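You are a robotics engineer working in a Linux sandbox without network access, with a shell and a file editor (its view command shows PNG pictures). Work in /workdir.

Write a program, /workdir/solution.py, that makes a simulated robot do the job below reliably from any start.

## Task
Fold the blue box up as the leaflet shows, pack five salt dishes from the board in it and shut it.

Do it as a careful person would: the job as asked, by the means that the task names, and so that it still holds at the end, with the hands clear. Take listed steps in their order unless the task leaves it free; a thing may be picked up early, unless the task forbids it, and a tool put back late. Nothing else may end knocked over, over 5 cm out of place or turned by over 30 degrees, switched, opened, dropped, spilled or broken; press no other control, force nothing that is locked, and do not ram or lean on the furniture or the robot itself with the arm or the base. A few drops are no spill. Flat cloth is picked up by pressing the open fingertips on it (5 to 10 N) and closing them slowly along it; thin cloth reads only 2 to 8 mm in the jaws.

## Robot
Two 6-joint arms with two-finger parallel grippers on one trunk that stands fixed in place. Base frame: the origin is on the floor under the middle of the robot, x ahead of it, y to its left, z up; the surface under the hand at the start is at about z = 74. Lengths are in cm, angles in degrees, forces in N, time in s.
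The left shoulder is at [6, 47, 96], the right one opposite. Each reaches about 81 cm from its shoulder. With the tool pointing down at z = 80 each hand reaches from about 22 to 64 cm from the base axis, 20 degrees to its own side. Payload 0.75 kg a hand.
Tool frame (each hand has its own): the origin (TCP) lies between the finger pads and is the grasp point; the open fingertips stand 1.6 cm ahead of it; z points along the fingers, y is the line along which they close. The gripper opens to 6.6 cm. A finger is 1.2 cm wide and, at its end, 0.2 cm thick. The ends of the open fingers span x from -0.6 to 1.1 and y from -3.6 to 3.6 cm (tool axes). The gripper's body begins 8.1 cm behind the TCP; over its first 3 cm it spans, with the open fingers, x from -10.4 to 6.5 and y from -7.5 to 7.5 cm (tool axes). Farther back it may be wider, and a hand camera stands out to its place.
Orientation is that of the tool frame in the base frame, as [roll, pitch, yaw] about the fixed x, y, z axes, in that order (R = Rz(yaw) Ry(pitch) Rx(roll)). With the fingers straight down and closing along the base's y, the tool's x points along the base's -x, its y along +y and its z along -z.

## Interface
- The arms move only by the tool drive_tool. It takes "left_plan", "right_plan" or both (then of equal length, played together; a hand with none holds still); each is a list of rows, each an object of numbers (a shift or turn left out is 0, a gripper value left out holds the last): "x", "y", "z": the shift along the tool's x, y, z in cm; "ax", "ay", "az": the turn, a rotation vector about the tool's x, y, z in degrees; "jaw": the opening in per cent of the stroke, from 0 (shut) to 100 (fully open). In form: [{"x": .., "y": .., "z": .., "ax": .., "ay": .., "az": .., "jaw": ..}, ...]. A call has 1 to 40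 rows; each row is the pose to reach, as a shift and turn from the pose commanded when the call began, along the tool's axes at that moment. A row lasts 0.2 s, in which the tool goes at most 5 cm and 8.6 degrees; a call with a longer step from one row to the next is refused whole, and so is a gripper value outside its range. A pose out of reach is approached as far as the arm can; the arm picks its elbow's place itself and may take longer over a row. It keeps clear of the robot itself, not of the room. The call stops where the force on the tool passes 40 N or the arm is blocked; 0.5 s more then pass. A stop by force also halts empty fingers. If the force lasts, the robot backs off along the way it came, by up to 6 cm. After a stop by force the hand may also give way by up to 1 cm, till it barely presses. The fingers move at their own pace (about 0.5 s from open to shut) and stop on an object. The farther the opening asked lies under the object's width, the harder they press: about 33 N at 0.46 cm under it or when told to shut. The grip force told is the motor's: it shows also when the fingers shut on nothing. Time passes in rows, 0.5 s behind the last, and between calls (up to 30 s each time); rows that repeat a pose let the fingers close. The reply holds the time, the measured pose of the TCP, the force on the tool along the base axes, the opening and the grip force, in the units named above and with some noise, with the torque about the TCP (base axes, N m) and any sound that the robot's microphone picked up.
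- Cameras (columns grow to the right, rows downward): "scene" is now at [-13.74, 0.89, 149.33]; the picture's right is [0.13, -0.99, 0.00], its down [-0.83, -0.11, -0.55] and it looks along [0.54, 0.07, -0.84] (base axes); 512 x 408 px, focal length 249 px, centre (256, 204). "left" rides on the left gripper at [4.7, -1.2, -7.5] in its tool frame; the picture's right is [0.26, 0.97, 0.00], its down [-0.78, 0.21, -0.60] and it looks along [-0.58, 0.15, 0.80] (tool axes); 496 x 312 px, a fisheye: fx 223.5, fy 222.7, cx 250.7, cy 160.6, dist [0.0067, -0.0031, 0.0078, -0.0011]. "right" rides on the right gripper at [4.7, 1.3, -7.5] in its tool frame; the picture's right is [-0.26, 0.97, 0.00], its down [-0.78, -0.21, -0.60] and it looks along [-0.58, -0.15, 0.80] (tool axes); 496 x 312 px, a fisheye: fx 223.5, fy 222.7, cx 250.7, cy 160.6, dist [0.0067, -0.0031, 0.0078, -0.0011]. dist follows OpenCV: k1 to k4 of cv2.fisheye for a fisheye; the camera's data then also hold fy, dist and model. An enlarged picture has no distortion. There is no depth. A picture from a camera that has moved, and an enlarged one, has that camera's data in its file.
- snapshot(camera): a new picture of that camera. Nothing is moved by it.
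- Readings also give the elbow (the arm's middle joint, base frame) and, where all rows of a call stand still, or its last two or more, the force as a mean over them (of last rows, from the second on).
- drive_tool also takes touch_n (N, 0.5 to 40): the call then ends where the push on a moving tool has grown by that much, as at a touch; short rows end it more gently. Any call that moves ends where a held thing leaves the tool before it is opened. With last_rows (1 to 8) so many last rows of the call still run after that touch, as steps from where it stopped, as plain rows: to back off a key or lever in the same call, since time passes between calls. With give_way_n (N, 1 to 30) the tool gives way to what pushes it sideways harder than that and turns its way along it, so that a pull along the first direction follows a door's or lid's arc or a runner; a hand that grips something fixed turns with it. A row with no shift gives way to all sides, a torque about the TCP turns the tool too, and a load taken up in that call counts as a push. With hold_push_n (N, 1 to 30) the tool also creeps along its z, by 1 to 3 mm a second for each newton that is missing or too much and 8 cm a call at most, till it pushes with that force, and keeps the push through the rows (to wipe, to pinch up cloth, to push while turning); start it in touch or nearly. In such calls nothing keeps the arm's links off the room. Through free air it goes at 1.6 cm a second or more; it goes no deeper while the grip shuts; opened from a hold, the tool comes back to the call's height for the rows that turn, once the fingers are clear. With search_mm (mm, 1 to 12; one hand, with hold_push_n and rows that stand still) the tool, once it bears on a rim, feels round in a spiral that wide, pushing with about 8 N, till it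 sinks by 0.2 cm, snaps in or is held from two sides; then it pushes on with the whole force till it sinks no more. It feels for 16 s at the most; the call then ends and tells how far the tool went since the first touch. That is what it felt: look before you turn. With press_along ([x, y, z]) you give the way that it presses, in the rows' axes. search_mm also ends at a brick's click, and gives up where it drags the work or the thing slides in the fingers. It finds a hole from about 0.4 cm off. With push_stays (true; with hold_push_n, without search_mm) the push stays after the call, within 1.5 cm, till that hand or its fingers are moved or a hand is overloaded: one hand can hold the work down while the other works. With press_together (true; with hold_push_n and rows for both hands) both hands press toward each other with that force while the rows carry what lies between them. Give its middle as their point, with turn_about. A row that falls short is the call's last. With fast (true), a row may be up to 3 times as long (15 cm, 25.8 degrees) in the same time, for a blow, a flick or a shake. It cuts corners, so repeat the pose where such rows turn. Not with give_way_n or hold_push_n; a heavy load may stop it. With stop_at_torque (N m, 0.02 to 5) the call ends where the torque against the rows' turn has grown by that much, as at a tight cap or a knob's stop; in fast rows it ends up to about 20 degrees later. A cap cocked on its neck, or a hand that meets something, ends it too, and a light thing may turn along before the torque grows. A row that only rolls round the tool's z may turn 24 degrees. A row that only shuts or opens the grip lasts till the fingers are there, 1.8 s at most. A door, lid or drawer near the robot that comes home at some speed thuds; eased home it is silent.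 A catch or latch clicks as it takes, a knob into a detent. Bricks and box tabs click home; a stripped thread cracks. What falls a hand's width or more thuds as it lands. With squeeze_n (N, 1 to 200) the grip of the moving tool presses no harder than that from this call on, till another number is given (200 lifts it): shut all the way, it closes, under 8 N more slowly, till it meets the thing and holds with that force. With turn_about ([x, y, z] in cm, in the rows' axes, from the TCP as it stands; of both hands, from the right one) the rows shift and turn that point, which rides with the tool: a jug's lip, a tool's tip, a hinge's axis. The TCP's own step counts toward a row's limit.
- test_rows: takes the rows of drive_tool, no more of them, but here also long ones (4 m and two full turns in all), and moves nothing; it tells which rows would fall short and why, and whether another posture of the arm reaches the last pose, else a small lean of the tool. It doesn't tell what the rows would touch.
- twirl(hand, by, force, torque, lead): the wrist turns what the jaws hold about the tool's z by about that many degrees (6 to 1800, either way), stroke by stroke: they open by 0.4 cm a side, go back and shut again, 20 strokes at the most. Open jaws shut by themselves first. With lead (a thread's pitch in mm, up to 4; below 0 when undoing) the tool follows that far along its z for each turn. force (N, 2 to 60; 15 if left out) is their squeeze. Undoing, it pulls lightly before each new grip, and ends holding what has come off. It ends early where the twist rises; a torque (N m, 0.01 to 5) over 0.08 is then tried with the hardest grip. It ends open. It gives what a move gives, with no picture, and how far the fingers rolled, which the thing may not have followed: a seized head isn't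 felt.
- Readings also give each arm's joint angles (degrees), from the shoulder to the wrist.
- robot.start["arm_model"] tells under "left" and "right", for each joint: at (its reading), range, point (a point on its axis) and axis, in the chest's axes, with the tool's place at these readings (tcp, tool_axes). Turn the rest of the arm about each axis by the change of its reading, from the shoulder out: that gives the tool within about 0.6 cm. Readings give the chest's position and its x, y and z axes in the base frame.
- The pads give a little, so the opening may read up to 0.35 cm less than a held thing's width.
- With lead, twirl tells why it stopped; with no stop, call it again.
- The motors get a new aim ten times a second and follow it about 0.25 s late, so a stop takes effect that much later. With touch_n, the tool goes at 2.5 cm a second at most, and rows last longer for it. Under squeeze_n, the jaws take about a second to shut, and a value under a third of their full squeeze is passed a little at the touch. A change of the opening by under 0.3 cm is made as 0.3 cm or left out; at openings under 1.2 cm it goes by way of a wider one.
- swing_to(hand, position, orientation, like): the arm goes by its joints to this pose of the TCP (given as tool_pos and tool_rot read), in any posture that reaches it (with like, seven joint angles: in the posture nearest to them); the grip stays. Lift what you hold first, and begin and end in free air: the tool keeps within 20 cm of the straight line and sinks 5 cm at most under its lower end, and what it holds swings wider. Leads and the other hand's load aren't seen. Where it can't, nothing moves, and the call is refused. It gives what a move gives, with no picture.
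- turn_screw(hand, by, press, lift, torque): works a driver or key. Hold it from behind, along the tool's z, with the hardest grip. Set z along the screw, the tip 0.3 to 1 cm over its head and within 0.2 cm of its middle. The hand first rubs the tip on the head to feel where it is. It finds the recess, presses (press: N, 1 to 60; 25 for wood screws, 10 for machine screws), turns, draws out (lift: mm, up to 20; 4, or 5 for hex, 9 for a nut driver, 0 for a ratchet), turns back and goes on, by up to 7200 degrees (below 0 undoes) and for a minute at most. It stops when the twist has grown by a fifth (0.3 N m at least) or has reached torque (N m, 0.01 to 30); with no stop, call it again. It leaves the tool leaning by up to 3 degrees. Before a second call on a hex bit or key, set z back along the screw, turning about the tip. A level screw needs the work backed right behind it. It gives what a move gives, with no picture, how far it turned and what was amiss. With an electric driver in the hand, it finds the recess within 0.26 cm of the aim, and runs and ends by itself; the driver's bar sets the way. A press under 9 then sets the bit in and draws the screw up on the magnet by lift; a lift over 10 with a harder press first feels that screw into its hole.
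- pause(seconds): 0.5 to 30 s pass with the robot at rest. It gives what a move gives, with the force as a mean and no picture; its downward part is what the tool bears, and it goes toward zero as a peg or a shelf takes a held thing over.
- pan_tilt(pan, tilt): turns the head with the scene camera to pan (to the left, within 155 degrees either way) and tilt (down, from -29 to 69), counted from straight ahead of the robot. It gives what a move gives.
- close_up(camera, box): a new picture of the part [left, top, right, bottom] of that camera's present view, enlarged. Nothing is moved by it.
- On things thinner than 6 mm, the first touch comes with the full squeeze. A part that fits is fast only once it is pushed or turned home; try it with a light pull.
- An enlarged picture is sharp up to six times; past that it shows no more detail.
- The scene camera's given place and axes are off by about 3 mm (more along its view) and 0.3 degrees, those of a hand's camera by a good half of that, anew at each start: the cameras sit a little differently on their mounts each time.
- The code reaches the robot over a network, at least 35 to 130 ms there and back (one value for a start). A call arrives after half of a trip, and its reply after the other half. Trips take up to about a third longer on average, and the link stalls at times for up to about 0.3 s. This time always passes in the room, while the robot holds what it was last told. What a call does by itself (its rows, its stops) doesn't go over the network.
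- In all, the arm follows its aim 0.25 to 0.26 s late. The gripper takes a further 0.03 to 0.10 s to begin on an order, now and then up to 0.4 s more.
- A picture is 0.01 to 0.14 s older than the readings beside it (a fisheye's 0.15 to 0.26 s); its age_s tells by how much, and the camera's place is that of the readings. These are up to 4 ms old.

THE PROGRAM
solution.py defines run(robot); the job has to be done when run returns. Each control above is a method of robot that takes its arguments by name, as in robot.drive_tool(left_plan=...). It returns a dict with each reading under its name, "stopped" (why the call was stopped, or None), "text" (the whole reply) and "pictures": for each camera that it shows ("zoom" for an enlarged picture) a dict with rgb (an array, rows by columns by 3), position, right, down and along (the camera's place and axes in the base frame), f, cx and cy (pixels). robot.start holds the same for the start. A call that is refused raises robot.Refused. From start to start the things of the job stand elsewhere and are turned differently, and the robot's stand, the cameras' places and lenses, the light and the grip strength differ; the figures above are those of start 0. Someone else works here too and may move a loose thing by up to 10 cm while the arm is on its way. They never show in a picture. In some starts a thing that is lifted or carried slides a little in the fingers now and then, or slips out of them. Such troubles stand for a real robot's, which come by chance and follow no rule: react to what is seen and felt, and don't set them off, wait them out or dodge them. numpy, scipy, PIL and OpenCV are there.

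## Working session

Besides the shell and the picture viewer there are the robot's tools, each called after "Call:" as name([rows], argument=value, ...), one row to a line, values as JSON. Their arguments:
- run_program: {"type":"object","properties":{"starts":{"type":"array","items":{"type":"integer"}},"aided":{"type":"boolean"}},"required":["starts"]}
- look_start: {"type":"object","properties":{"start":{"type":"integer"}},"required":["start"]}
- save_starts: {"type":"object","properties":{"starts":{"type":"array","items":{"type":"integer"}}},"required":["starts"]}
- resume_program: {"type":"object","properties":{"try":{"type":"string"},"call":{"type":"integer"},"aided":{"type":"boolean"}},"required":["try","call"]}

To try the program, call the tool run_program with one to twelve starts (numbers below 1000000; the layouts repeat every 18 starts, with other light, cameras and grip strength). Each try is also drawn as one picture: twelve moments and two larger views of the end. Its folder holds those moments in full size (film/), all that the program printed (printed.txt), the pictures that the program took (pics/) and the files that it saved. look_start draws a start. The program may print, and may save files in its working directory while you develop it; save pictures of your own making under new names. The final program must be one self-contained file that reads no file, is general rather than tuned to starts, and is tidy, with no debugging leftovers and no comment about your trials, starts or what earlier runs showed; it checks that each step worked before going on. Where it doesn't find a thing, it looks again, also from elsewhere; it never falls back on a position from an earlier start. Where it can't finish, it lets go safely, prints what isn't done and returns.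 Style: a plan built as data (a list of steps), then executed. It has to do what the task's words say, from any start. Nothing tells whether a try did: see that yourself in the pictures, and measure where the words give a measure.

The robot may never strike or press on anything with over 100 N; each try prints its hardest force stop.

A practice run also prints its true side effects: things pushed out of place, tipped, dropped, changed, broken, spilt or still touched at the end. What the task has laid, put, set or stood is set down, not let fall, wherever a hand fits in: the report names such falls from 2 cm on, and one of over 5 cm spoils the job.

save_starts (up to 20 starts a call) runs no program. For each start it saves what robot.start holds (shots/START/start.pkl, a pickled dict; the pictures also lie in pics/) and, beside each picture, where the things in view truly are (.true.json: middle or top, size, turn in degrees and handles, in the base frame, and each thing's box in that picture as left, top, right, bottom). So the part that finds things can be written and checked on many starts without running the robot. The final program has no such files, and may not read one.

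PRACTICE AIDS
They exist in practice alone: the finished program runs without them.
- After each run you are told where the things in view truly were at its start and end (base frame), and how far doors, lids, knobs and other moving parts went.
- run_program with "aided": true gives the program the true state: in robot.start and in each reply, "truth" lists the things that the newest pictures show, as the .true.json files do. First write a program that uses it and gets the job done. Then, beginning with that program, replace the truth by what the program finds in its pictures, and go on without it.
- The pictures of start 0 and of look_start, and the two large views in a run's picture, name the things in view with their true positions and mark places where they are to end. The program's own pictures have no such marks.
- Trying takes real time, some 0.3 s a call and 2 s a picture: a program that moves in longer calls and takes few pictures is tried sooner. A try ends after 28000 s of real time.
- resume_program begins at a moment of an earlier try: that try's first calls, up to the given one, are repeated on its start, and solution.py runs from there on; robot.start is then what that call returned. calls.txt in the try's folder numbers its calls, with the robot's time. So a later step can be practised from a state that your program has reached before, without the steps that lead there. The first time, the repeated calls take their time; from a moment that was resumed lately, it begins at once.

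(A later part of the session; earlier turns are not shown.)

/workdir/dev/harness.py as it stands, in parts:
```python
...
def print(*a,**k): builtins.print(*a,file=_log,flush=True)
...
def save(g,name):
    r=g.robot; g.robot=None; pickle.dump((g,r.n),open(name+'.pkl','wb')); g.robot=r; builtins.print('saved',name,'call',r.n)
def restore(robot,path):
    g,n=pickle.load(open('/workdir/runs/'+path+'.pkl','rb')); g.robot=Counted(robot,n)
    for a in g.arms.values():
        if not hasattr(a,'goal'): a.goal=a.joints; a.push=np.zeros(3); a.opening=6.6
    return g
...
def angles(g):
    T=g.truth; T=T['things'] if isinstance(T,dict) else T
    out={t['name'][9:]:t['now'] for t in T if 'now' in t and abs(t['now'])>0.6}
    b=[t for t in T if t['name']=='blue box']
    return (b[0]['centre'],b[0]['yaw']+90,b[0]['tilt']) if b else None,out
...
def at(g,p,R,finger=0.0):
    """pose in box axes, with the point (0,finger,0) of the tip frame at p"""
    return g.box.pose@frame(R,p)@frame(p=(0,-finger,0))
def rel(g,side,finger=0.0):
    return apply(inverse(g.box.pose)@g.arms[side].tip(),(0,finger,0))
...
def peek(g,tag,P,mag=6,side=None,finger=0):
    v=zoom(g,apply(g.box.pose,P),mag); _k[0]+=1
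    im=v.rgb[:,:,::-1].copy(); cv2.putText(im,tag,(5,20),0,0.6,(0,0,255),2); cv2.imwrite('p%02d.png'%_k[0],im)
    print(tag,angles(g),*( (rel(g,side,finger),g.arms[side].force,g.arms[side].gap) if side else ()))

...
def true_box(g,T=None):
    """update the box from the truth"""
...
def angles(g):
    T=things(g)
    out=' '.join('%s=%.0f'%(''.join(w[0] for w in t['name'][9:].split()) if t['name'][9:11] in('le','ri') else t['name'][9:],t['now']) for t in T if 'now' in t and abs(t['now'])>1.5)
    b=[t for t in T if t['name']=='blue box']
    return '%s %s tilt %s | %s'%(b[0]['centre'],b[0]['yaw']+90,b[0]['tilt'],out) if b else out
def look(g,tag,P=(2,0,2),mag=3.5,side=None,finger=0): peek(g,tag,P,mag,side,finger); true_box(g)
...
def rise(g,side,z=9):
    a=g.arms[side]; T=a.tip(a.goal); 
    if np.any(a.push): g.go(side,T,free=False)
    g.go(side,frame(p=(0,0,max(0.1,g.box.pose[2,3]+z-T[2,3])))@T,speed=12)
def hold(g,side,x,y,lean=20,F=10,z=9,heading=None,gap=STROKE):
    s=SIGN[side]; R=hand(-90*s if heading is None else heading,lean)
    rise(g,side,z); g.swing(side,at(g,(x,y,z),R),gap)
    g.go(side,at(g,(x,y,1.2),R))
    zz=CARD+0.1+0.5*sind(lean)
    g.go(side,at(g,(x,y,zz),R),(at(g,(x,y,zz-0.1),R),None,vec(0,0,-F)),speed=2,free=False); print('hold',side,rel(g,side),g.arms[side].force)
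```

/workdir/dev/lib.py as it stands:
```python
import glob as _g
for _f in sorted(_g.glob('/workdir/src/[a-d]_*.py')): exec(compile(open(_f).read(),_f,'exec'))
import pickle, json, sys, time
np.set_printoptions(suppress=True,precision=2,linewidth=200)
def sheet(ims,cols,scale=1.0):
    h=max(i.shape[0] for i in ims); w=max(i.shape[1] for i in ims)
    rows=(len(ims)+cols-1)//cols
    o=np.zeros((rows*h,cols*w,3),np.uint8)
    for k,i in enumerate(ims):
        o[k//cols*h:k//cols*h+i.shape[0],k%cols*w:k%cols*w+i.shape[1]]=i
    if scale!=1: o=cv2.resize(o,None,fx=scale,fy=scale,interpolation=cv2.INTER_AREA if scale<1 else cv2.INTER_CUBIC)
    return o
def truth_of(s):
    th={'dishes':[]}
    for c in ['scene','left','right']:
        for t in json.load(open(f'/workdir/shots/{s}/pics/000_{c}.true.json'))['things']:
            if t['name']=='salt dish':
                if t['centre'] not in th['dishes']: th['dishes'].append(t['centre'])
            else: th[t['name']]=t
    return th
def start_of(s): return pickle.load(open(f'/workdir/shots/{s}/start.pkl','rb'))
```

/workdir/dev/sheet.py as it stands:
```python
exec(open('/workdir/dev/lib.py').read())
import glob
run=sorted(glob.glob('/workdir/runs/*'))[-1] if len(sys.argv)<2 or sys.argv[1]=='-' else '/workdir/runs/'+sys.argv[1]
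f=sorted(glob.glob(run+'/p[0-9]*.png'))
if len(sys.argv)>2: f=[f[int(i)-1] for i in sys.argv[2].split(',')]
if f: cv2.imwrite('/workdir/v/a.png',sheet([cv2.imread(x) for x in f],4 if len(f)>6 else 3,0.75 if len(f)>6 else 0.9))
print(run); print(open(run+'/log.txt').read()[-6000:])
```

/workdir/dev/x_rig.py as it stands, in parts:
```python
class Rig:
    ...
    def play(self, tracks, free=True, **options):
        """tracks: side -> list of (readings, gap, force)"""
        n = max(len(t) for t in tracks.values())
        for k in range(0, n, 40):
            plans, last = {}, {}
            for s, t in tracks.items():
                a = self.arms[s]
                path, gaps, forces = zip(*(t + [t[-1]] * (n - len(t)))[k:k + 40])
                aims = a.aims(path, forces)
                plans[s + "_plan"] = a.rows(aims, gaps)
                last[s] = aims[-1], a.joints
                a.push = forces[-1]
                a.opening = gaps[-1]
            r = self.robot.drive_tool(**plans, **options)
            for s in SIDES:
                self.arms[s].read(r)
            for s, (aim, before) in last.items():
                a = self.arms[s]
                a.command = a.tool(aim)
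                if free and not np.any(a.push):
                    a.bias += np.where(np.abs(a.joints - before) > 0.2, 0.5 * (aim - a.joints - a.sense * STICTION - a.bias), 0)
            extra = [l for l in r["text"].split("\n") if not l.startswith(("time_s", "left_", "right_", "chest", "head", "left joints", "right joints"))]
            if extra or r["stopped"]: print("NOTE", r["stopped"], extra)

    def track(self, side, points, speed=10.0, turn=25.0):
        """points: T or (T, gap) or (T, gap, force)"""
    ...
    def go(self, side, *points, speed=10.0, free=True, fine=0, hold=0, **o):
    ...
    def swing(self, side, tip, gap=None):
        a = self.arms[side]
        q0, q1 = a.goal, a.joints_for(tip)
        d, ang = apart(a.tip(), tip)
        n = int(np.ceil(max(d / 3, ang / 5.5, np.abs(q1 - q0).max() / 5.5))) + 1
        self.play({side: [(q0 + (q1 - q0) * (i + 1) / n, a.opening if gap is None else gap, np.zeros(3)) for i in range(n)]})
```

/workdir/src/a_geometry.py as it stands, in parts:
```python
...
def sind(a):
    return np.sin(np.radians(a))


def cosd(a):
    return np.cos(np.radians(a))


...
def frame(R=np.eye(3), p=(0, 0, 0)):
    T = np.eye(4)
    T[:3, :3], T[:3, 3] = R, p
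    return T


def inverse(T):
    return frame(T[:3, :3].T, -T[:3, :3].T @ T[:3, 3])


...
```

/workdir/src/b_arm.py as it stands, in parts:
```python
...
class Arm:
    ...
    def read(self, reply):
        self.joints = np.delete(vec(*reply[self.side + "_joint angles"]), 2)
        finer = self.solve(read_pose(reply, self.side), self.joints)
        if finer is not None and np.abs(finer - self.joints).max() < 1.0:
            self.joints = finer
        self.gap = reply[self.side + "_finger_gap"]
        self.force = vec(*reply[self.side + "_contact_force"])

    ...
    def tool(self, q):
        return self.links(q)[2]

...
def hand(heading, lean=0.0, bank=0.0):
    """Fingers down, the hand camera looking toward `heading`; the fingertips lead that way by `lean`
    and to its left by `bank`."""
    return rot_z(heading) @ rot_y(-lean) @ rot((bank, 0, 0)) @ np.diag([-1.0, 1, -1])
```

View /workdir/v/a.png

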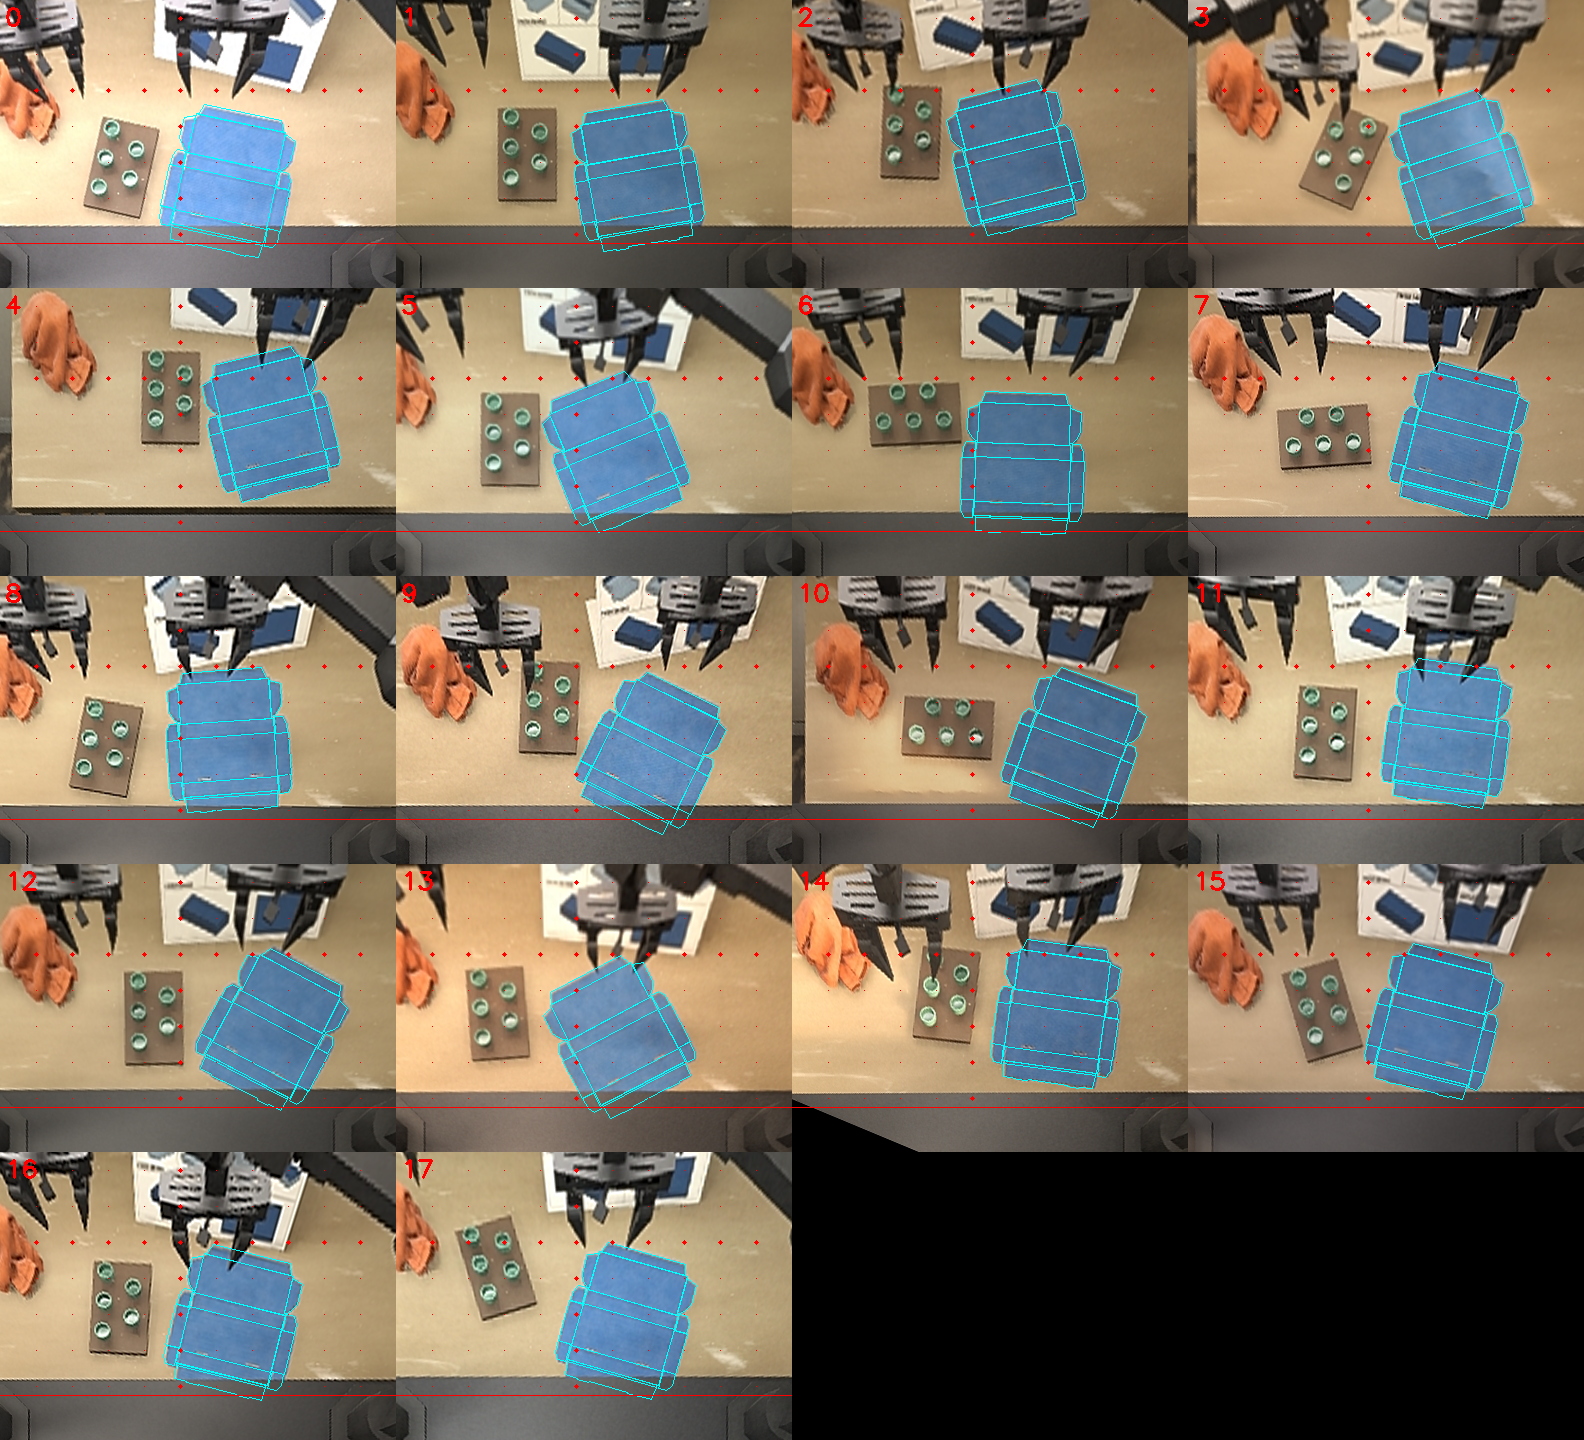

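```bash
cd /workdir && cat > solution.py <<'E'
import sys; sys.path.insert(0,'/workdir/dev')
from harness import *
def run(robot):
    g=restore(robot,'007_start8/cal'); look(g,'start')
    hold(g,'left',0,5); side='right'; s=-1; f=s*1.5; save(g,'held')
    out=g.box.pose[:3,1]*s
    for bank in (15,30,45):
        R=hand(0,0,-s*bank)
        arc=lambda t,r,z=0.1: at(g,(0,s*(HALF_Y+r*cosd(t)),z+r*sind(t)),R,f)
        rise(g,side,4); g.swing(side,arc(0,4.6,4),3.0)
        for z,F in ((-0.1,2),(-0.1,5),(0.1,2),(0.1,5),(0.25,2),(0.25,5)):
            g.go(side,arc(0,4.6,1.2))
            g.go(side,arc(0,4.6,z),speed=2); a=rel(g,side,f)
            P=lambda t: -F*(out*cosd(t)+Z_AXIS*sind(t))
            g.go(side,arc(0,3.95,z),(arc(0,3.85,z),None,P(0)),speed=2,free=False); b=rel(g,side,f)
            g.go(side,*[(arc(t,3.85,z),None,P(t)) for t in (3,6,9,12)],speed=2,free=False); print(bank,z,F,a,b); look(g,'lift',(0,-16,1),6,side=side,finger=f)
            g.go(side,arc(12,3.85,z),arc(12,5,z),speed=4)
E
```

```text
(no output)
```

Call:
resume_program(try="007_start8", call=34, aided=true)

```text
start 8: the program ran to its end; ended at 183 s after 119 calls; force stops 3, the hardest at 40 N; side effects: gift box is still touched; picture: runs/012_start8/film.png
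truly, at the start (base frame, cm): blue box middle [35.4, -13.8, 74.1], turned -86.0 degrees; salt dish middle [46.4, 22.6, 76.4], turned -100.0 degrees; blue box inside top [35.6, -13.8, 74.3], turned -86.0 degrees; salt dish middle [33.2, 17.3, 76.4], turned -100.0 degrees; salt dish middle [38.5, 24.0, 76.4], turned -100.0 degrees; salt dish middle [41.1, 15.8, 76.4], turned -100.0 degrees; salt dish middle [30.6, 25.5, 76.4], turned -100.0 degrees; board middle [37.8, 20.3, 74.6], turned -100.0 degrees; blue box left side middle [34.2, 1.3, 74.1], turned to 0.0 degrees (shut 90.0, open 0.0); blue box left back ear middle [42.3, 1.9, 74.1], turned to 0.0 degrees (shut 90.0, open 0.0); blue box left front ear middle [26.0, 0.6, 74.1], turned to 0.0 degrees (shut 90.0, open 0.0); blue box back wall middle [43.5, -13.1, 74.1], turned to -0.0 degrees (shut 90.0, open 0.0); blue box front wall middle [27.3, -14.4, 74.1], turned to -0.0 degrees (shut 90.0, open 0.0); blue box wall top middle [25.0, -14.6, 74.1], turned to -0.0 degrees (shut 90.0, open 0.0); blue box inner wall middle [22.8, -14.8, 74.1], turned to 0.0 degrees (shut 90.0, open 0.0); blue box left lid wing middle [50.3, 1.6, 74.1], turned to 0.0 degrees (shut 90.0, open 0.0)
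truly, at the end (base frame, cm): blue box middle [34.9, -8.5, 74.1], turned -92.0 degrees; salt dish middle [46.4, 22.6, 76.4], turned -100.0 degrees; blue box inside top [35.0, -8.5, 74.3], turned -92.0 degrees; salt dish middle [33.2, 17.3, 76.4], turned -100.0 degrees; salt dish middle [38.5, 24.0, 76.4], turned -100.0 degrees; salt dish middle [41.1, 15.8, 76.4], turned -100.0 degrees; salt dish middle [30.6, 25.5, 76.4], turned -100.0 degrees; blue box right side middle [34.4, -23.6, 74.1], turned to -0.0 degrees (shut 90.0, open 0.0); blue box front wall middle [26.7, -8.3, 74.2], turned to 0.0 degrees (shut 90.0, open 0.0); blue box back wall middle [43.0, -8.8, 74.1], turned to -0.0 degrees (shut 90.0, open 0.0); blue box right back ear middle [42.4, -23.9, 74.2], turned to 0.2 degrees (shut 90.0, open 0.0); blue box right front ear middle [26.1, -23.4, 74.2], turned to 0.1 degrees (shut 90.0, open 0.0); blue box wall top middle [24.4, -8.2, 74.2], turned to -0.0 degrees (shut 90.0, open 0.0); blue box inner wall middle [22.2, -8.1, 74.2], turned to -0.0 degrees (shut 90.0, open 0.0); blue box left side middle [35.3, 6.6, 74.2], turned to 0.1 degrees (shut 90.0, open 0.0); blue box lid middle [50.6, -9.0, 74.1], turned to 0.0 degrees (shut 90.0, open 0.0)
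truly, parts that move: blue box left side turns from 90 (shut) to 0 (open) degrees: 0 at the start, 0 to 0.1 on the way, 0.1 at the end; blue box left back ear turns from 90 (shut) to 0 (open) degrees: 0 at the start, 0 to 0.1 on the way, 0.1 at the end; blue box left front ear turns from 90 (shut) to 0 (open) degrees: 0 at the start, 0 to 0 on the way, 0 at the end; blue box back wall turns from 90 (shut) to 0 (open) degrees: -0 at the start, -0 to 0.1 on the way, -0 at the end; blue box front wall turns from 90 (shut) to 0 (open) degrees: -0 at the start, -0 to -0 on the way, 0 at the end; blue box wall top turns from 90 (shut) to 0 (open) degrees: -0 at the start, -0 to -0 on the way, -0 at the end; blue box inner wall turns from 90 (shut) to 0 (open) degrees: 0 at the start, 0 to 0 on the way, -0 at the end; blue box left lid wing turns from 90 (shut) to 0 (open) degrees: 0 at the start, 0 to 0 on the way, 0 at the end
saved held call 39
```

```bash
cd /workdir && python3 dev/sheet.py
```

```text
/workdir/runs/012_start8
2 [  0.15 -17.71   0.29] [  0.02 -16.95   0.2 ]
lift [35.2, -13.6, 74.1] 4.0 tilt 0 | rs=9 [ -0.11 -16.84   0.86] [  0.2  -5.1 -13.6] 3.09
15 0.25 5 [  0.03 -17.71   0.31] [ -0.13 -16.8    0.27]
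lift [35.2, -13.6, 74.1] 4.0 tilt 0 |  [ -0.51 -15.67   1.12] [ -3.5  -1.6 -11. ] 3.0
NOTE stopped in row 3 (right hand): the force on the tool passed its limit at 40 N (the readings are from after the stop); the commanded pose is now the measured one ['stops so far: 1, the hardest at 40 N', 'stopped in row 3 (right hand): the force on the tool passed its limit at 40 N (the readings are from after the stop); the commanded pose is now the measured one']
NOTE None ['stops so far: 1, the hardest at 40 N']
30 -0.1 2 [ -0.   -17.74   0.08] [  0.18 -17.43   0.08]
lift [35.2, -13.7, 74.1] 4.0 tilt 0 |  [ -0.02 -17.49   1.15] [ 11.3   1.5 -10.9] 3.0
NOTE None ['stops so far: 1, the hardest at 40 N']
NOTE None ['stops so far: 1, the hardest at 40 N']
NOTE None ['stops so far: 1, the hardest at 40 N']
NOTE None ['stops so far: 1, the hardest at 40 N']
NOTE None ['stops so far: 1, the hardest at 40 N']
30 -0.1 5 [ -0.08 -17.95   0.09] [ -0.25 -16.33   0.11]
lift [35.1, -12.6, 74.1] 2.0 tilt 0 |  [ -0.59 -15.79   0.91] [ 12.3   2.7 -12.6] 3.0
NOTE None ['stops so far: 1, the hardest at 40 N']
NOTE None ['stops so far: 1, the hardest at 40 N']
NOTE None ['stops so far: 1, the hardest at 40 N']
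NOTE None ['stops so far: 1, the hardest at 40 N']
NOTE None ['stops so far: 1, the hardest at 40 N']
30 0.1 2 [ -0.06 -17.77   0.11] [ -0.15 -16.76   0.08]
lift [35.1, -12.3, 74.1] 2.0 tilt 0 |  [ -0.1  -16.46   0.97] [  0.4  -0.6 -11. ] 3.0
NOTE None ['stops so far: 1, the hardest at 40 N']
NOTE None ['stops so far: 1, the hardest at 40 N']
NOTE None ['stops so far: 1, the hardest at 40 N']
NOTE None ['stops so far: 1, the hardest at 40 N']
NOTE None ['stops so far: 1, the hardest at 40 N']
30 0.1 5 [  0.01 -17.7    0.09] [ -0.7  -16.01   0.1 ]
lift [35.0, -11.1, 74.2] 0.0 tilt 0 |  [ -0.7  -15.64   1.01] [  1.4  -0.4 -11.6] 3.0
NOTE None ['stops so far: 1, the hardest at 40 N']
NOTE None ['stops so far: 1, the hardest at 40 N']
NOTE None ['stops so far: 1, the hardest at 40 N']
NOTE None ['stops so far: 1, the hardest at 40 N']
NOTE None ['stops so far: 1, the hardest at 40 N']
30 0.25 2 [ -0.15 -17.74   0.33] [ -0.33 -16.65   0.2 ]
lift [35.0, -10.7, 74.2] -1.0 tilt 0 |  [ -0.25 -16.34   1.13] [  1.1  -1.1 -10. ] 3.0
NOTE None ['stops so far: 1, the hardest at 40 N']
NOTE None ['stops so far: 1, the hardest at 40 N']
NOTE None ['stops so far: 1, the hardest at 40 N']
NOTE None ['stops so far: 1, the hardest at 40 N']
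NOTE None ['stops so far: 1, the hardest at 40 N']
30 0.25 5 [ -0.1  -17.77   0.28] [ -0.73 -15.8    0.41]
lift [34.9, -10.2, 74.2] -1.0 tilt 0 |  [ -0.8 -15.6   1.2] [ -2.5  -0.6 -10.4] 3.0
NOTE None ['stops so far: 1, the hardest at 40 N']
NOTE None ['stops so far: 1, the hardest at 40 N']
NOTE None ['stops so far: 1, the hardest at 40 N']
NOTE None ['stops so far: 1, the hardest at 40 N']
NOTE None ['stops so far: 1, the hardest at 40 N']
NOTE None ['stops so far: 1, the hardest at 40 N']
NOTE None ['stops so far: 1, the hardest at 40 N']
45 -0.1 2 [ -0.06 -17.84   0.1 ] [  0.24 -17.23   0.11]
lift [35.0, -9.8, 74.2] -1.0 tilt 0 |  [ -0.33 -16.36   0.72] [  9.7   1.4 -12.8] 3.0
NOTE None ['stops so far: 1, the hardest at 40 N']
NOTE None ['stops so far: 1, the hardest at 40 N']
NOTE None ['stops so far: 1, the hardest at 40 N']
NOTE stopped in row 4 (right hand): the force on the tool passed its limit at 40 N (the readings are from after the stop); the commanded pose is now the measured one ['stops so far: 2, the hardest at 40 N', 'stopped in row 4 (right hand): the force on the tool passed its limit at 40 N (the readings are from after the stop); the commanded pose is now the measured one']
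NOTE None ['stops so far: 2, the hardest at 40 N']
45 -0.1 5 [ -0.15 -17.77   0.1 ] [  0.13 -17.34   0.11]
lift [35.0, -9.8, 74.2] -1.0 tilt 0 |  [ -0.03 -17.39   1.2 ] [ 10.2   0.9 -12.3] 3.0
NOTE None ['stops so far: 2, the hardest at 40 N']
NOTE None ['stops so far: 2, the hardest at 40 N']
NOTE None ['stops so far: 2, the hardest at 40 N']
NOTE None ['stops so far: 2, the hardest at 40 N']
NOTE None ['stops so far: 2, the hardest at 40 N']
45 0.1 2 [  0.12 -18.17   0.21] [ -0.08 -16.98   0.15]
lift [35.0, -9.7, 74.2] -1.0 tilt 0 |  [ -0.1  -16.73   1.01] [ 10.6   2.6 -13.6] 3.0
NOTE None ['stops so far: 2, the hardest at 40 N']
NOTE None ['stops so far: 2, the hardest at 40 N']
NOTE None ['stops so far: 2, the hardest at 40 N']
NOTE stopped in row 4 (right hand): the force on the tool passed its limit at 40 N (the readings are from after the stop); the commanded pose is now the measured one ['stops so far: 3, the hardest at 40 N', 'stopped in row 4 (right hand): the force on the tool passed its limit at 40 N (the readings are from after the stop); the commanded pose is now the measured one']
NOTE None ['stops so far: 3, the hardest at 40 N']
45 0.1 5 [ -0.1  -17.75   0.11] [  0.01 -17.17   0.15]
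lift [35.0, -9.7, 74.2] -1.0 tilt 0 |  [ -0.06 -17.21   1.29] [ 11.2   2.  -13.4] 3.0
NOTE None ['stops so far: 3, the hardest at 40 N']
NOTE None ['stops so far: 3, the hardest at 40 N']
NOTE None ['stops so far: 3, the hardest at 40 N']
NOTE None ['stops so far: 3, the hardest at 40 N']
NOTE None ['stops so far: 3, the hardest at 40 N']
45 0.25 2 [  0.02 -18.17   0.23] [ -0.25 -16.89   0.21]
lift [35.0, -9.5, 74.2] -1.0 tilt 0 |  [ -0.35 -16.6    1.11] [  9.5   2.4 -12.7] 3.0
NOTE None ['stops so far: 3, the hardest at 40 N']
NOTE None ['stops so far: 3, the hardest at 40 N']
NOTE None ['stops so far: 3, the hardest at 40 N']
NOTE None ['stops so far: 3, the hardest at 40 N']
NOTE None ['stops so far: 3, the hardest at 40 N']
45 0.25 5 [ -0.31 -17.85   0.14] [ -0.91 -16.1    0.23]
lift [34.9, -8.5, 74.2] -2.0 tilt 0 |  [ -1.09 -15.89   1.21] [  8.8   1.9 -12.6] 3.0
NOTE None ['stops so far: 3, the hardest at 40 N']
```

```bash
cd /workdir && head -14 runs/012_start8/log.txt; sed -i 's/"left joints", "right joints"))\]/"left joints", "right joints","stops so far","stopped in"))]/' dev/x_rig.py; sed -n 36,50p runs/012_start8/calls.txt | cut -c1-300
```

```text
start [35.4, -13.8, 74.1] 4.0 tilt 0 | 
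hold left [-0.09  5.19  0.4 ] [-6.8 10.5 14. ]
15 -0.1 2 [ -0.18 -17.5    0.01] [ -0.03 -17.08   0.02]
lift [35.4, -13.8, 74.1] 4.0 tilt 0 | rs=5 [ -0.05 -16.84   0.37] [ -0.7  -7.1 -13.1] 3.13
15 -0.1 5 [  0.24 -17.47  -0.01] [  0.08 -16.84   0.02]
lift [35.3, -13.7, 74.1] 4.0 tilt 0 | rs=8 [ -0.15 -16.72   0.51] [  3.  -11.5 -12.5] 3.23
15 0.1 2 [  0.39 -17.69   0.34] [  0.08 -16.91   0.02]
lift [35.3, -13.7, 74.1] 4.0 tilt 0 | rs=9 [  0.08 -16.85   0.57] [  4.7  -3.7 -14.1] 3.13
15 0.1 5 [  0.23 -17.67   0.33] [ -0.07 -16.82   0.07]
lift [35.2, -13.6, 74.1] 4.0 tilt 0 |  [ -0.49 -16.09   0.87] [ -1.1  -0.5 -10.4] 3.0
15 0.25 2 [  0.15 -17.71   0.29] [  0.02 -16.95   0.2 ]
lift [35.2, -13.6, 74.1] 4.0 tilt 0 | rs=9 [ -0.11 -16.84   0.86] [  0.2  -5.1 -13.6] 3.09
15 0.25 5 [  0.03 -17.71   0.31] [ -0.13 -16.8    0.27]
lift [35.2, -13.6, 74.1] 4.0 tilt 0 |  [ -0.51 -15.67   1.12] [ -3.5  -1.6 -11. ] 3.0
36 59.4 s drive_tool
37 62.8 s drive_tool
38 64.1 s drive_tool
39 65.7 s drive_tool
40 66.4 s drive_tool
41 68.8 s drive_tool
42 69.7 s drive_tool
43 71.1 s drive_tool
44 72.2 s drive_tool
45 73.7 s drive_tool
46 73.7 s close_up
47 74.9 s drive_tool
48 75.6 s drive_tool
49 77.2 s drive_tool
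50 78.5 s drive_tool
```

```bash
cd /workdir && python3 - <<'E'
s=open('dev/x_rig.py').read()
s=s.replace("""                a.command = a.tool(aim)
                if free""","""                a.command = a.tool(aim)
                if r["stopped"]:
                    a.command, a.goal, a.sense, a.push = a.tool(a.joints), a.joints, np.zeros(6), np.zeros(3)
                elif free""")
open('dev/x_rig.py','w').write(s)
E
cat > dev/steps1.py <<'E'
from harness import *
def side_wall(g,side,bank=10,F=2.5,z=0.0,peak=138):
    s=SIGN[side]; R=hand(0,0,-s*bank); out=g.box.pose[:3,1]*s; f=s*1.5
    arc=lambda t,r,n=0,R=R,z=z: at(g,(0,s*(HALF_Y+r*cosd(t)+n*sind(t)),z+r*sind(t)-n*cosd(t)),R,f)
    rise(g,side); g.swing(side,arc(0,4.4,z=7),3.0)
    g.go(side,arc(0,4.4,z=1))
    g.go(side,arc(0,4.4),speed=2); a=rel(g,side,f)
    P=lambda t: -F*(out*cosd(t)+Z_AXIS*sind(t))
    g.go(side,arc(0,3.95),(arc(0,3.85),None,P(0)),speed=2,free=False); print('edge',a,rel(g,side,f))
    g.go(side,*[(arc(t,3.85),None,P(t)) for t in np.arange(3,46,3)],speed=3,free=False); look(g,'lift',side=side,finger=f)
    R=hand(0,0,-s*25)
    g.go(side,arc(45,3.85),arc(45,5.2),arc(20,5.2,R=R),arc(7,5,R=R),speed=5); look(g,'rel',side=side,finger=f)
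    g.go(side,arc(7,3.9,R=R),*[arc(t,3.1,0.15,R,0.14) for t in np.arange(20,peak+1,(peak-20)/20)],speed=4,free=False); look(g,'over',side=side,finger=f)
    g.go(side,*[arc(t,3.1,0.15,R,0.14) for t in np.arange(peak,69,-10)],arc(70,6,R=R),speed=6); look(g,'rel',side=side,finger=f)
def ear(g,side,e,peak=140):
    s=SIGN[side]; R=hand(-90*s,15)
    arc=lambda t,r,n,z=1.6: at(g,(e*(EAR_X+r*cosd(t)+n*sind(t)),s*(HALF_Y-r*sind(t)+n*cosd(t)),z),R)
    rise(g,side,7); g.swing(side,arc(0,2.8,2.2,7),0); g.go(side,arc(0,2.8,2.2))
    g.go(side,*[arc(t,2.8,1.0) for t in np.linspace(0,peak,15)],speed=5,free=False); look(g,'ear',side=side)
    g.go(side,*[arc(t,2.8,1.0) for t in np.arange(peak-10,69,-10)],arc(70,2.8,1.0,7),speed=8); look(g,'rel',side=side)
E
cat > solution.py <<'E'
import sys; sys.path.insert(0,'/workdir/dev')
from steps1 import *
def run(robot):
    g=restore(robot,'007_start8/cal'); look(g,'start')
    hold(g,'left',0,5); side_wall(g,'right'); rise(g,'left'); g.swing('left',at(g,(0,18,12),hand(-60,20)))
    hold(g,'right',0,-3); side_wall(g,'left'); save(g,'sides')
    ear(g,'left',-1); ear(g,'left',1); rise(g,'right');g.swing('right',at(g,(0,-18,12),hand(60,20)))
    hold(g,'left',0,5); ear(g,'right',-1); ear(g,'right',1); save(g,'ears')
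E
```

```text
(no output)
```

Call:
resume_program(try="007_start8", call=34, aided=true)

```text
start 8: the program ran to its end; ended at 175 s after 73 calls; force stops 0; side effects: gift box is still touched; picture: runs/013_start8/film.png
truly, at the start (base frame, cm): blue box middle [35.4, -13.8, 74.1], turned -86.0 degrees; salt dish middle [46.4, 22.6, 76.4], turned -100.0 degrees; blue box inside top [35.6, -13.8, 74.3], turned -86.0 degrees; salt dish middle [33.2, 17.3, 76.4], turned -100.0 degrees; salt dish middle [38.5, 24.0, 76.4], turned -100.0 degrees; salt dish middle [41.1, 15.8, 76.4], turned -100.0 degrees; salt dish middle [30.6, 25.5, 76.4], turned -100.0 degrees; board middle [37.8, 20.3, 74.6], turned -100.0 degrees; blue box left side middle [34.2, 1.3, 74.1], turned to 0.0 degrees (shut 90.0, open 0.0); blue box left back ear middle [42.3, 1.9, 74.1], turned to 0.0 degrees (shut 90.0, open 0.0); blue box left front ear middle [26.0, 0.6, 74.1], turned to 0.0 degrees (shut 90.0, open 0.0); blue box back wall middle [43.5, -13.1, 74.1], turned to -0.0 degrees (shut 90.0, open 0.0); blue box front wall middle [27.3, -14.4, 74.1], turned to -0.0 degrees (shut 90.0, open 0.0); blue box wall top middle [25.0, -14.6, 74.1], turned to -0.0 degrees (shut 90.0, open 0.0); blue box inner wall middle [22.8, -14.8, 74.1], turned to 0.0 degrees (shut 90.0, open 0.0); blue box left lid wing middle [50.3, 1.6, 74.1], turned to 0.0 degrees (shut 90.0, open 0.0)
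truly, at the end (base frame, cm): blue box middle [35.3, -14.0, 74.1], turned -86.0 degrees; salt dish middle [46.4, 22.6, 76.4], turned -100.0 degrees; blue box inside top [35.5, -14.0, 74.3], turned -86.0 degrees; salt dish middle [33.2, 17.3, 76.4], turned -100.0 degrees; salt dish middle [38.5, 24.0, 76.4], turned -100.0 degrees; salt dish middle [41.1, 15.8, 76.4], turned -100.0 degrees; salt dish middle [30.6, 25.5, 76.4], turned -100.0 degrees; blue box right back ear middle [44.5, -28.4, 74.2], turned to 0.1 degrees (shut 90.0, open 0.0); blue box left side middle [34.1, 1.1, 74.2], turned to 1.3 degrees (shut 90.0, open 0.0); blue box front wall middle [27.2, -14.6, 74.2], turned to 0.0 degrees (shut 90.0, open 0.0); blue box back wall middle [43.4, -13.4, 74.1], turned to 0.1 degrees (shut 90.0, open 0.0); blue box right side middle [36.5, -29.1, 74.2], turned to 0.0 degrees (shut 90.0, open 0.0); blue box wall top middle [24.9, -14.8, 74.2], turned to -0.0 degrees (shut 90.0, open 0.0); blue box right lid wing middle [52.3, -26.8, 74.2], turned to 0.0 degrees (shut 90.0, open 0.0); blue box left back ear middle [42.2, 1.7, 74.2], turned to 0.0 degrees (shut 90.0, open 0.0); blue box left front ear middle [25.9, 0.4, 74.2], turned to 0.0 degrees (shut 90.0, open 0.0)
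truly, parts that move: blue box left side turns from 90 (shut) to 0 (open) degrees: 0 at the start, 0 to 1.4 on the way, 1.3 at the end; blue box left back ear turns from 90 (shut) to 0 (open) degrees: 0 at the start, 0 to 0 on the way, 0 at the end; blue box left front ear turns from 90 (shut) to 0 (open) degrees: 0 at the start, 0 to 0 on the way, 0 at the end; blue box back wall turns from 90 (shut) to 0 (open) degrees: -0 at the start, -0 to 0.1 on the way, 0.1 at the end; blue box front wall turns from 90 (shut) to 0 (open) degrees: -0 at the start, -0 to -0 on the way, 0 at the end; blue box wall top turns from 90 (shut) to 0 (open) degrees: -0 at the start, -0 to -0 on the way, -0 at the end; blue box inner wall turns from 90 (shut) to 0 (open) degrees: 0 at the start, 0 to 0 on the way, -0 at the end; blue box left lid wing turns from 90 (shut) to 0 (open) degrees: 0 at the start, 0 to 0 on the way, 0 at the end
saved sides call 72
saved ears call 107
```

```bash
cd /workdir && python3 dev/sheet.py
```

```text
/workdir/runs/013_start8
start [35.4, -13.8, 74.1] 4.0 tilt 0 | 
hold left [-0.12  5.15  0.4 ] [ 3.6 -5.9 14. ]
edge [ -0.15 -17.29  -0.  ] [ -0.01 -17.04  -0.02]
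lift [35.4, -13.8, 74.1] 4.0 tilt 0 |  [ -0.2  -15.44   2.44] [ -2.1  -1.8 -11.1] 3.0
rel [35.4, -13.8, 74.1] 4.0 tilt 0 |  [ -0.17 -18.06   0.41] [4.5 1.2 5.5] 3.0
over [35.4, -13.8, 74.1] 4.0 tilt 0 |  [  0.   -11.03   2.24] [-10.7  -5.9   5.5] 3.0
rel [35.4, -13.8, 74.1] 4.0 tilt 0 |  [ -0.07 -15.2    5.46] [10.9  4.6 -9.9] 3.0
hold right [-0.07 -2.95  0.47] [ 4.4  1.5 13.7]
edge [ 0.04 17.48  0.09] [-0.13 16.8   0.05]
lift [35.4, -13.9, 74.1] 5.0 tilt 0 |  [-0.52 15.55  2.46] [-6.2 10.9  2.7] 3.0
rel [35.4, -13.9, 74.1] 5.0 tilt 0 |  [-0.   18.09  0.63] [ 2.8 -2.7  6.1] 3.0
over [35.4, -13.9, 74.1] 5.0 tilt 0 |  [ 0.03 11.    2.25] [-9.9 16.5  3. ] 3.0
rel [35.4, -13.9, 74.1] 5.0 tilt 0 |  [-0.02 15.22  5.26] [  9.6 -14.4  -7.3] 3.0
ear [35.4, -13.9, 74.1] 5.0 tilt 0 |  [-4.41 10.51  1.73] [-9.8 16.4  3.6] 0.0
rel [35.4, -13.9, 74.1] 5.0 tilt 0 |  [-7.99 10.85  6.76] [-0.9  1.8 -7.4] 0.0
ear [35.4, -13.9, 74.1] 5.0 tilt 0 |  [ 4.33 10.72  0.99] [ 17.2 -21.5  -7. ] 0.0
rel [35.4, -13.9, 74.1] 5.0 tilt 0 |  [ 7.82 10.87  6.39] [-2.5  1.3 -8.4] 0.0
hold left [-0.16  5.22  0.42] [-2.1  2.9 12.8]
ear [35.3, -14.0, 74.1] 4.0 tilt 0 |  [ -4.39 -10.56   1.43] [-10.1  -5.2   4.3] 0.0
rel [35.3, -14.0, 74.1] 4.0 tilt 0 |  [ -7.79 -10.77   6.94] [ -2.1  -0.7 -11.3] 0.0
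ear [35.3, -14.0, 74.1] 4.0 tilt 0 |  [  4.39 -10.65   1.46] [14.1  6.5 -7.8] 0.0
rel [35.3, -14.0, 74.1] 4.0 tilt 0 |  [  7.62 -10.98   6.77] [-2.9 -1.1 -9.3] 0.0
```

```bash
cd /workdir && cat > solution.py <<'E'
import sys; sys.path.insert(0,'/workdir/dev')
from harness import *
def ang(g,name):
    g.truth=g.robot.snapshot(camera='scene')['truth']; true_box(g); return g.box.angles[name]
def run(robot):
    g=restore(robot,'012_start8/held'); side='right'; s=-1; a=g.arms[side]
    out=g.box.pose[:3,1]*s
    for bank,F,gap in ((10,2.5,3),(10,4,3),(10,4,6.6)):
        R=hand(0,0,-s*bank); z=0; f=s*gap/2
        arc=lambda t,r,z=z: at(g,(0,s*(HALF_Y+r*cosd(t)),z+r*sind(t)),R,f)
        rise(g,side,4); g.swing(side,arc(0,4.4,4),gap)
        g.go(side,arc(0,4.4,1.0)); g.go(side,arc(0,4.4),speed=2); print(bank,F,gap,rel(g,side,f))
        P=lambda t: -F*(out*cosd(t)+Z_AXIS*sind(t))
        g.go(side,arc(0,3.95),(arc(0,3.85),None,P(0)),speed=2,free=False)
        for t in (0,3,6,9,12,16,20,25,30,40):
            g.go(side,(arc(t,3.85),None,P(t)),speed=2,free=False); A=ang(g,'right side'); p=rel(g,side,f)
            d=vec(s*p[1]-HALF_Y,p[2]-CARD/2)
            print(t,'flap %.1f'%A,p,'r %.2f up %.2f'%(d@(cosd(A),sind(A)),d@(-sind(A),cosd(A))),a.gap,a.joints-a.goal)
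            if t>8 and A<t/3: break
        g.go(side,arc(t,3.85),arc(t,5),speed=4); print('rest',ang(g,'right side'))
E
```

```text
(no output)
```

Call:
resume_program(try="012_start8", call=39, aided=true)

```text
start 8: the program ran to its end; ended at 104 s after 67 calls; force stops 0; side effects: gift box is still touched; picture: runs/014_start8/film.png
truly, at the start (base frame, cm): blue box middle [35.4, -13.8, 74.1], turned -86.0 degrees; salt dish middle [46.4, 22.6, 76.4], turned -100.0 degrees; blue box inside top [35.6, -13.8, 74.3], turned -86.0 degrees; salt dish middle [33.2, 17.3, 76.4], turned -100.0 degrees; salt dish middle [38.5, 24.0, 76.4], turned -100.0 degrees; salt dish middle [41.1, 15.8, 76.4], turned -100.0 degrees; salt dish middle [30.6, 25.5, 76.4], turned -100.0 degrees; board middle [37.8, 20.3, 74.6], turned -100.0 degrees; blue box left side middle [34.2, 1.3, 74.1], turned to 0.0 degrees (shut 90.0, open 0.0); blue box left back ear middle [42.3, 1.9, 74.1], turned to 0.0 degrees (shut 90.0, open 0.0); blue box left front ear middle [26.0, 0.6, 74.1], turned to 0.0 degrees (shut 90.0, open 0.0); blue box back wall middle [43.5, -13.1, 74.1], turned to -0.0 degrees (shut 90.0, open 0.0); blue box front wall middle [27.3, -14.4, 74.1], turned to -0.0 degrees (shut 90.0, open 0.0); blue box wall top middle [25.0, -14.6, 74.1], turned to -0.0 degrees (shut 90.0, open 0.0); blue box inner wall middle [22.8, -14.8, 74.1], turned to 0.0 degrees (shut 90.0, open 0.0); blue box left lid wing middle [50.3, 1.6, 74.1], turned to 0.0 degrees (shut 90.0, open 0.0)
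truly, at the end (base frame, cm): blue box middle [35.1, -13.5, 74.1], turned -87.0 degrees; salt dish middle [46.4, 22.6, 76.4], turned -100.0 degrees; blue box inside top [35.2, -13.5, 74.3], turned -87.0 degrees; salt dish middle [33.2, 17.3, 76.4], turned -100.0 degrees; salt dish middle [38.5, 24.0, 76.4], turned -100.0 degrees; salt dish middle [41.1, 15.8, 76.4], turned -100.0 degrees; salt dish middle [30.6, 25.5, 76.4], turned -100.0 degrees; blue box right side middle [35.9, -28.6, 74.2], turned to 0.0 degrees (shut 90.0, open 0.0); blue box right back ear middle [43.9, -28.2, 74.2], turned to 0.1 degrees (shut 90.0, open 0.0); blue box right front ear middle [27.6, -29.0, 74.2], turned to 0.0 degrees (shut 90.0, open 0.0); blue box left side middle [34.3, 1.6, 74.1], turned to 0.1 degrees (shut 90.0, open 0.0); blue box back wall middle [43.2, -13.1, 74.1], turned to 0.1 degrees (shut 90.0, open 0.0); blue box front wall middle [27.0, -14.0, 74.2], turned to 0.0 degrees (shut 90.0, open 0.0); blue box wall top middle [24.7, -14.1, 74.2], turned to -0.0 degrees (shut 90.0, open 0.0); blue box left back ear middle [42.3, 2.0, 74.2], turned to 0.1 degrees (shut 90.0, open 0.0); blue box left front ear middle [26.0, 1.1, 74.2], turned to 0.0 degrees (shut 90.0, open 0.0)
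truly, parts that move: blue box left side turns from 90 (shut) to 0 (open) degrees: 0 at the start, 0 to 0.1 on the way, 0.1 at the end; blue box left back ear turns from 90 (shut) to 0 (open) degrees: 0 at the start, 0 to 0.1 on the way, 0.1 at the end; blue box left front ear turns from 90 (shut) to 0 (open) degrees: 0 at the start, 0 to 0 on the way, 0 at the end; blue box back wall turns from 90 (shut) to 0 (open) degrees: -0 at the start, -0 to 0.1 on the way, 0.1 at the end; blue box front wall turns from 90 (shut) to 0 (open) degrees: -0 at the start, -0 to -0 on the way, 0 at the end; blue box wall top turns from 90 (shut) to 0 (open) degrees: -0 at the start, -0 to -0 on the way, -0 at the end; blue box inner wall turns from 90 (shut) to 0 (open) degrees: 0 at the start, 0 to 0 on the way, -0 at the end; blue box left lid wing turns from 90 (shut) to 0 (open) degrees: 0 at the start, 0 to 0 on the way, 0 at the end
```

```bash
cd /workdir && python3 dev/sheet.py
```

```text
/workdir/runs/014_start8
10 2.5 3 [ -0.26 -17.33  -0.01]
0 flap 0.0 [ -0.1  -16.88  -0.01] r 3.73 up -0.15 3.15 [ 0.41  0.01  0.01 -0.34  0.    0.19]
3 flap 0.1 [ -0.09 -16.88  -0.01] r 3.73 up -0.15 3.15 [ 0.42  0.36 -0.05 -0.37 -0.24  0.03]
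6 flap 1.6 [ -0.1  -16.88   0.09] r 3.73 up -0.15 3.15 [ 0.42  0.51 -0.03 -0.47 -0.39  0.09]
9 flap 4.0 [ -0.16 -16.89   0.26] r 3.74 up -0.13 3.15 [ 0.43  0.58 -0.07 -0.44 -0.29 -0.11]
12 flap 5.8 [ -0.15 -16.89   0.37] r 3.74 up -0.14 3.15 [ 0.36  0.7  -0.03 -0.52 -0.37  0.18]
16 flap 9.7 [ -0.16 -16.86   0.63] r 3.74 up -0.14 3.15 [ 0.29  0.71 -0.05 -0.5  -0.26  0.11]
20 flap 11.8 [ -0.15 -16.83   0.78] r 3.74 up -0.12 3.15 [ 0.19  0.88 -0.02 -0.42 -0.43 -0.08]
25 flap 0.0 [ -0.07 -16.1    1.49] r 2.95 up 1.35 3.0 [ 0.93  0.31 -0.16 -0.02 -0.37 -0.14]
rest 0.0
10 4 3 [ -0.15 -17.43   0.01]
0 flap -0.0 [ -0.02 -16.88   0.04] r 3.73 up -0.09 3.21 [ 0.43 -0.1   0.03 -0.65 -0.16  0.19]
3 flap 1.5 [ -0.08 -16.86   0.12] r 3.71 up -0.11 3.17 [ 0.51  0.1   0.01 -0.7  -0.14  0.31]
6 flap 4.1 [ -0.08 -16.85   0.3 ] r 3.70 up -0.10 3.17 [ 0.46  0.2  -0.12 -0.69  0.02  0.18]
9 flap 6.2 [ -0.06 -16.83   0.46] r 3.70 up -0.07 3.17 [ 0.44  0.29 -0.16 -0.66 -0.03  0.13]
12 flap 9.2 [ -0.07 -16.82   0.65] r 3.71 up -0.08 3.17 [ 0.46  0.27 -0.11 -0.83 -0.06  0.39]
16 flap 11.7 [ -0.02 -16.79   0.82] r 3.70 up -0.06 3.19 [ 0.47  0.4  -0.06 -0.72 -0.14  0.29]
20 flap 0.0 [ -0.25 -16.02   1.21] r 2.87 up 1.08 3.0 [ 1.33  0.32 -0.3  -0.14  0.09 -0.13]
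rest 0.0
10 4 6.6 [ -0.06 -17.47  -0.  ]
0 flap 0.1 [  0.03 -16.97  -0.  ] r 3.82 up -0.14 6.59 [ 0.44  0.16 -0.33 -1.27  0.36  0.33]
3 flap 0.3 [  0.11 -16.98   0.  ] r 3.83 up -0.15 6.59 [ 0.48  0.47 -0.32 -1.29  0.06  0.32]
6 flap 4.6 [  0.13 -16.98   0.28] r 3.83 up -0.16 6.59 [ 0.47  0.17  0.03 -0.99 -0.27 -0.26]
9 flap 5.9 [  0.11 -16.95   0.37] r 3.80 up -0.16 6.59 [ 0.44  0.4  -0.05 -1.06 -0.33 -0.  ]
12 flap 8.2 [  0.13 -16.96   0.52] r 3.82 up -0.16 6.59 [ 0.41  0.51 -0.1  -1.02 -0.37 -0.15]
16 flap 11.8 [  0.08 -16.89   0.78] r 3.79 up -0.14 6.59 [ 0.19  0.53 -0.13 -0.61 -0.25 -0.86]
20 flap 15.5 [  0.09 -16.86   1.01] r 3.81 up -0.14 6.59 [ 0.14  0.54 -0.08 -0.54 -0.23 -0.75]
25 flap 0.0 [ -0.41 -15.89   1.46] r 2.74 up 1.32 6.59 [ 1.51  0.29 -0.01  0.01 -0.04 -0.15]
rest 0.0
```

```bash
cd /workdir && cat >> dev/harness.py <<'E'
def ang(g,*names):
    g.truth=g.robot.snapshot(camera='scene')['truth']; true_box(g); return [g.box.angles[n] for n in names]
E
cat > solution.py <<'E'
import sys; sys.path.insert(0,'/workdir/dev')
from harness import *
def pinch(g,side,s,e,S,N,name):
    a=g.arms[side]; box=g.box.pose.copy()
    def pose(t,gap=None,dz=0,lean=None):
        v=vec(e+3.85*cosd(t),3.85*sind(t)-0.19); gap=gap or np.linalg.norm(v)
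        if lean is None: lean=np.degrees(np.arctan2(v[1],v[0]))
        return box@frame(hand(0,0,s*lean),(0,s*(HALF_Y-e),CARD+dz))@frame(p=(0,s*gap/2,0))
    G=e+3.85+0.6; F=vec(0,0,-N)
    rise(g,side); g.swing(side,pose(0,G,6),G)
    g.go(side,pose(0,G,0.8)); g.go(side,pose(0,G),(pose(0,G),None,F),speed=2,free=False)
    def rep(tag):
        A,=ang(g,name); print(tag,'flap %.1f'%A,rel(g,side,-s*a.gap/2),rel(g,side,s*a.gap/2),a.gap,(inverse(box)@g.box.pose)[:2,3])
    rep('down')
    t=g.track(side,[(pose(0),G,F)]); g.play({side:[(q,0,f) for q,_,f in t*6]},False,squeeze_n=S); rep('shut')
    for t0,t1 in ((0,10),(10,20),(20,35),(35,50),(50,65)):
        g.go(side,*[(pose(t),0,F) for t in np.linspace(t0,t1,5)[1:]],speed=3,free=False); rep(t1)
    peek(g,'end',(0,s*14,2),5)
    g.go(side,(a.tip(a.goal),6.6),free=False); rise(g,side); rep('rest')
def run(robot):
    g=restore(robot,'007_start8/cal'); ang(g)
    pinch(g,'right',-1,1.2,5,8,'right side')
    pinch(g,'right',1,1.2,3,6,'left side')
E
```

```text
(no output)
```

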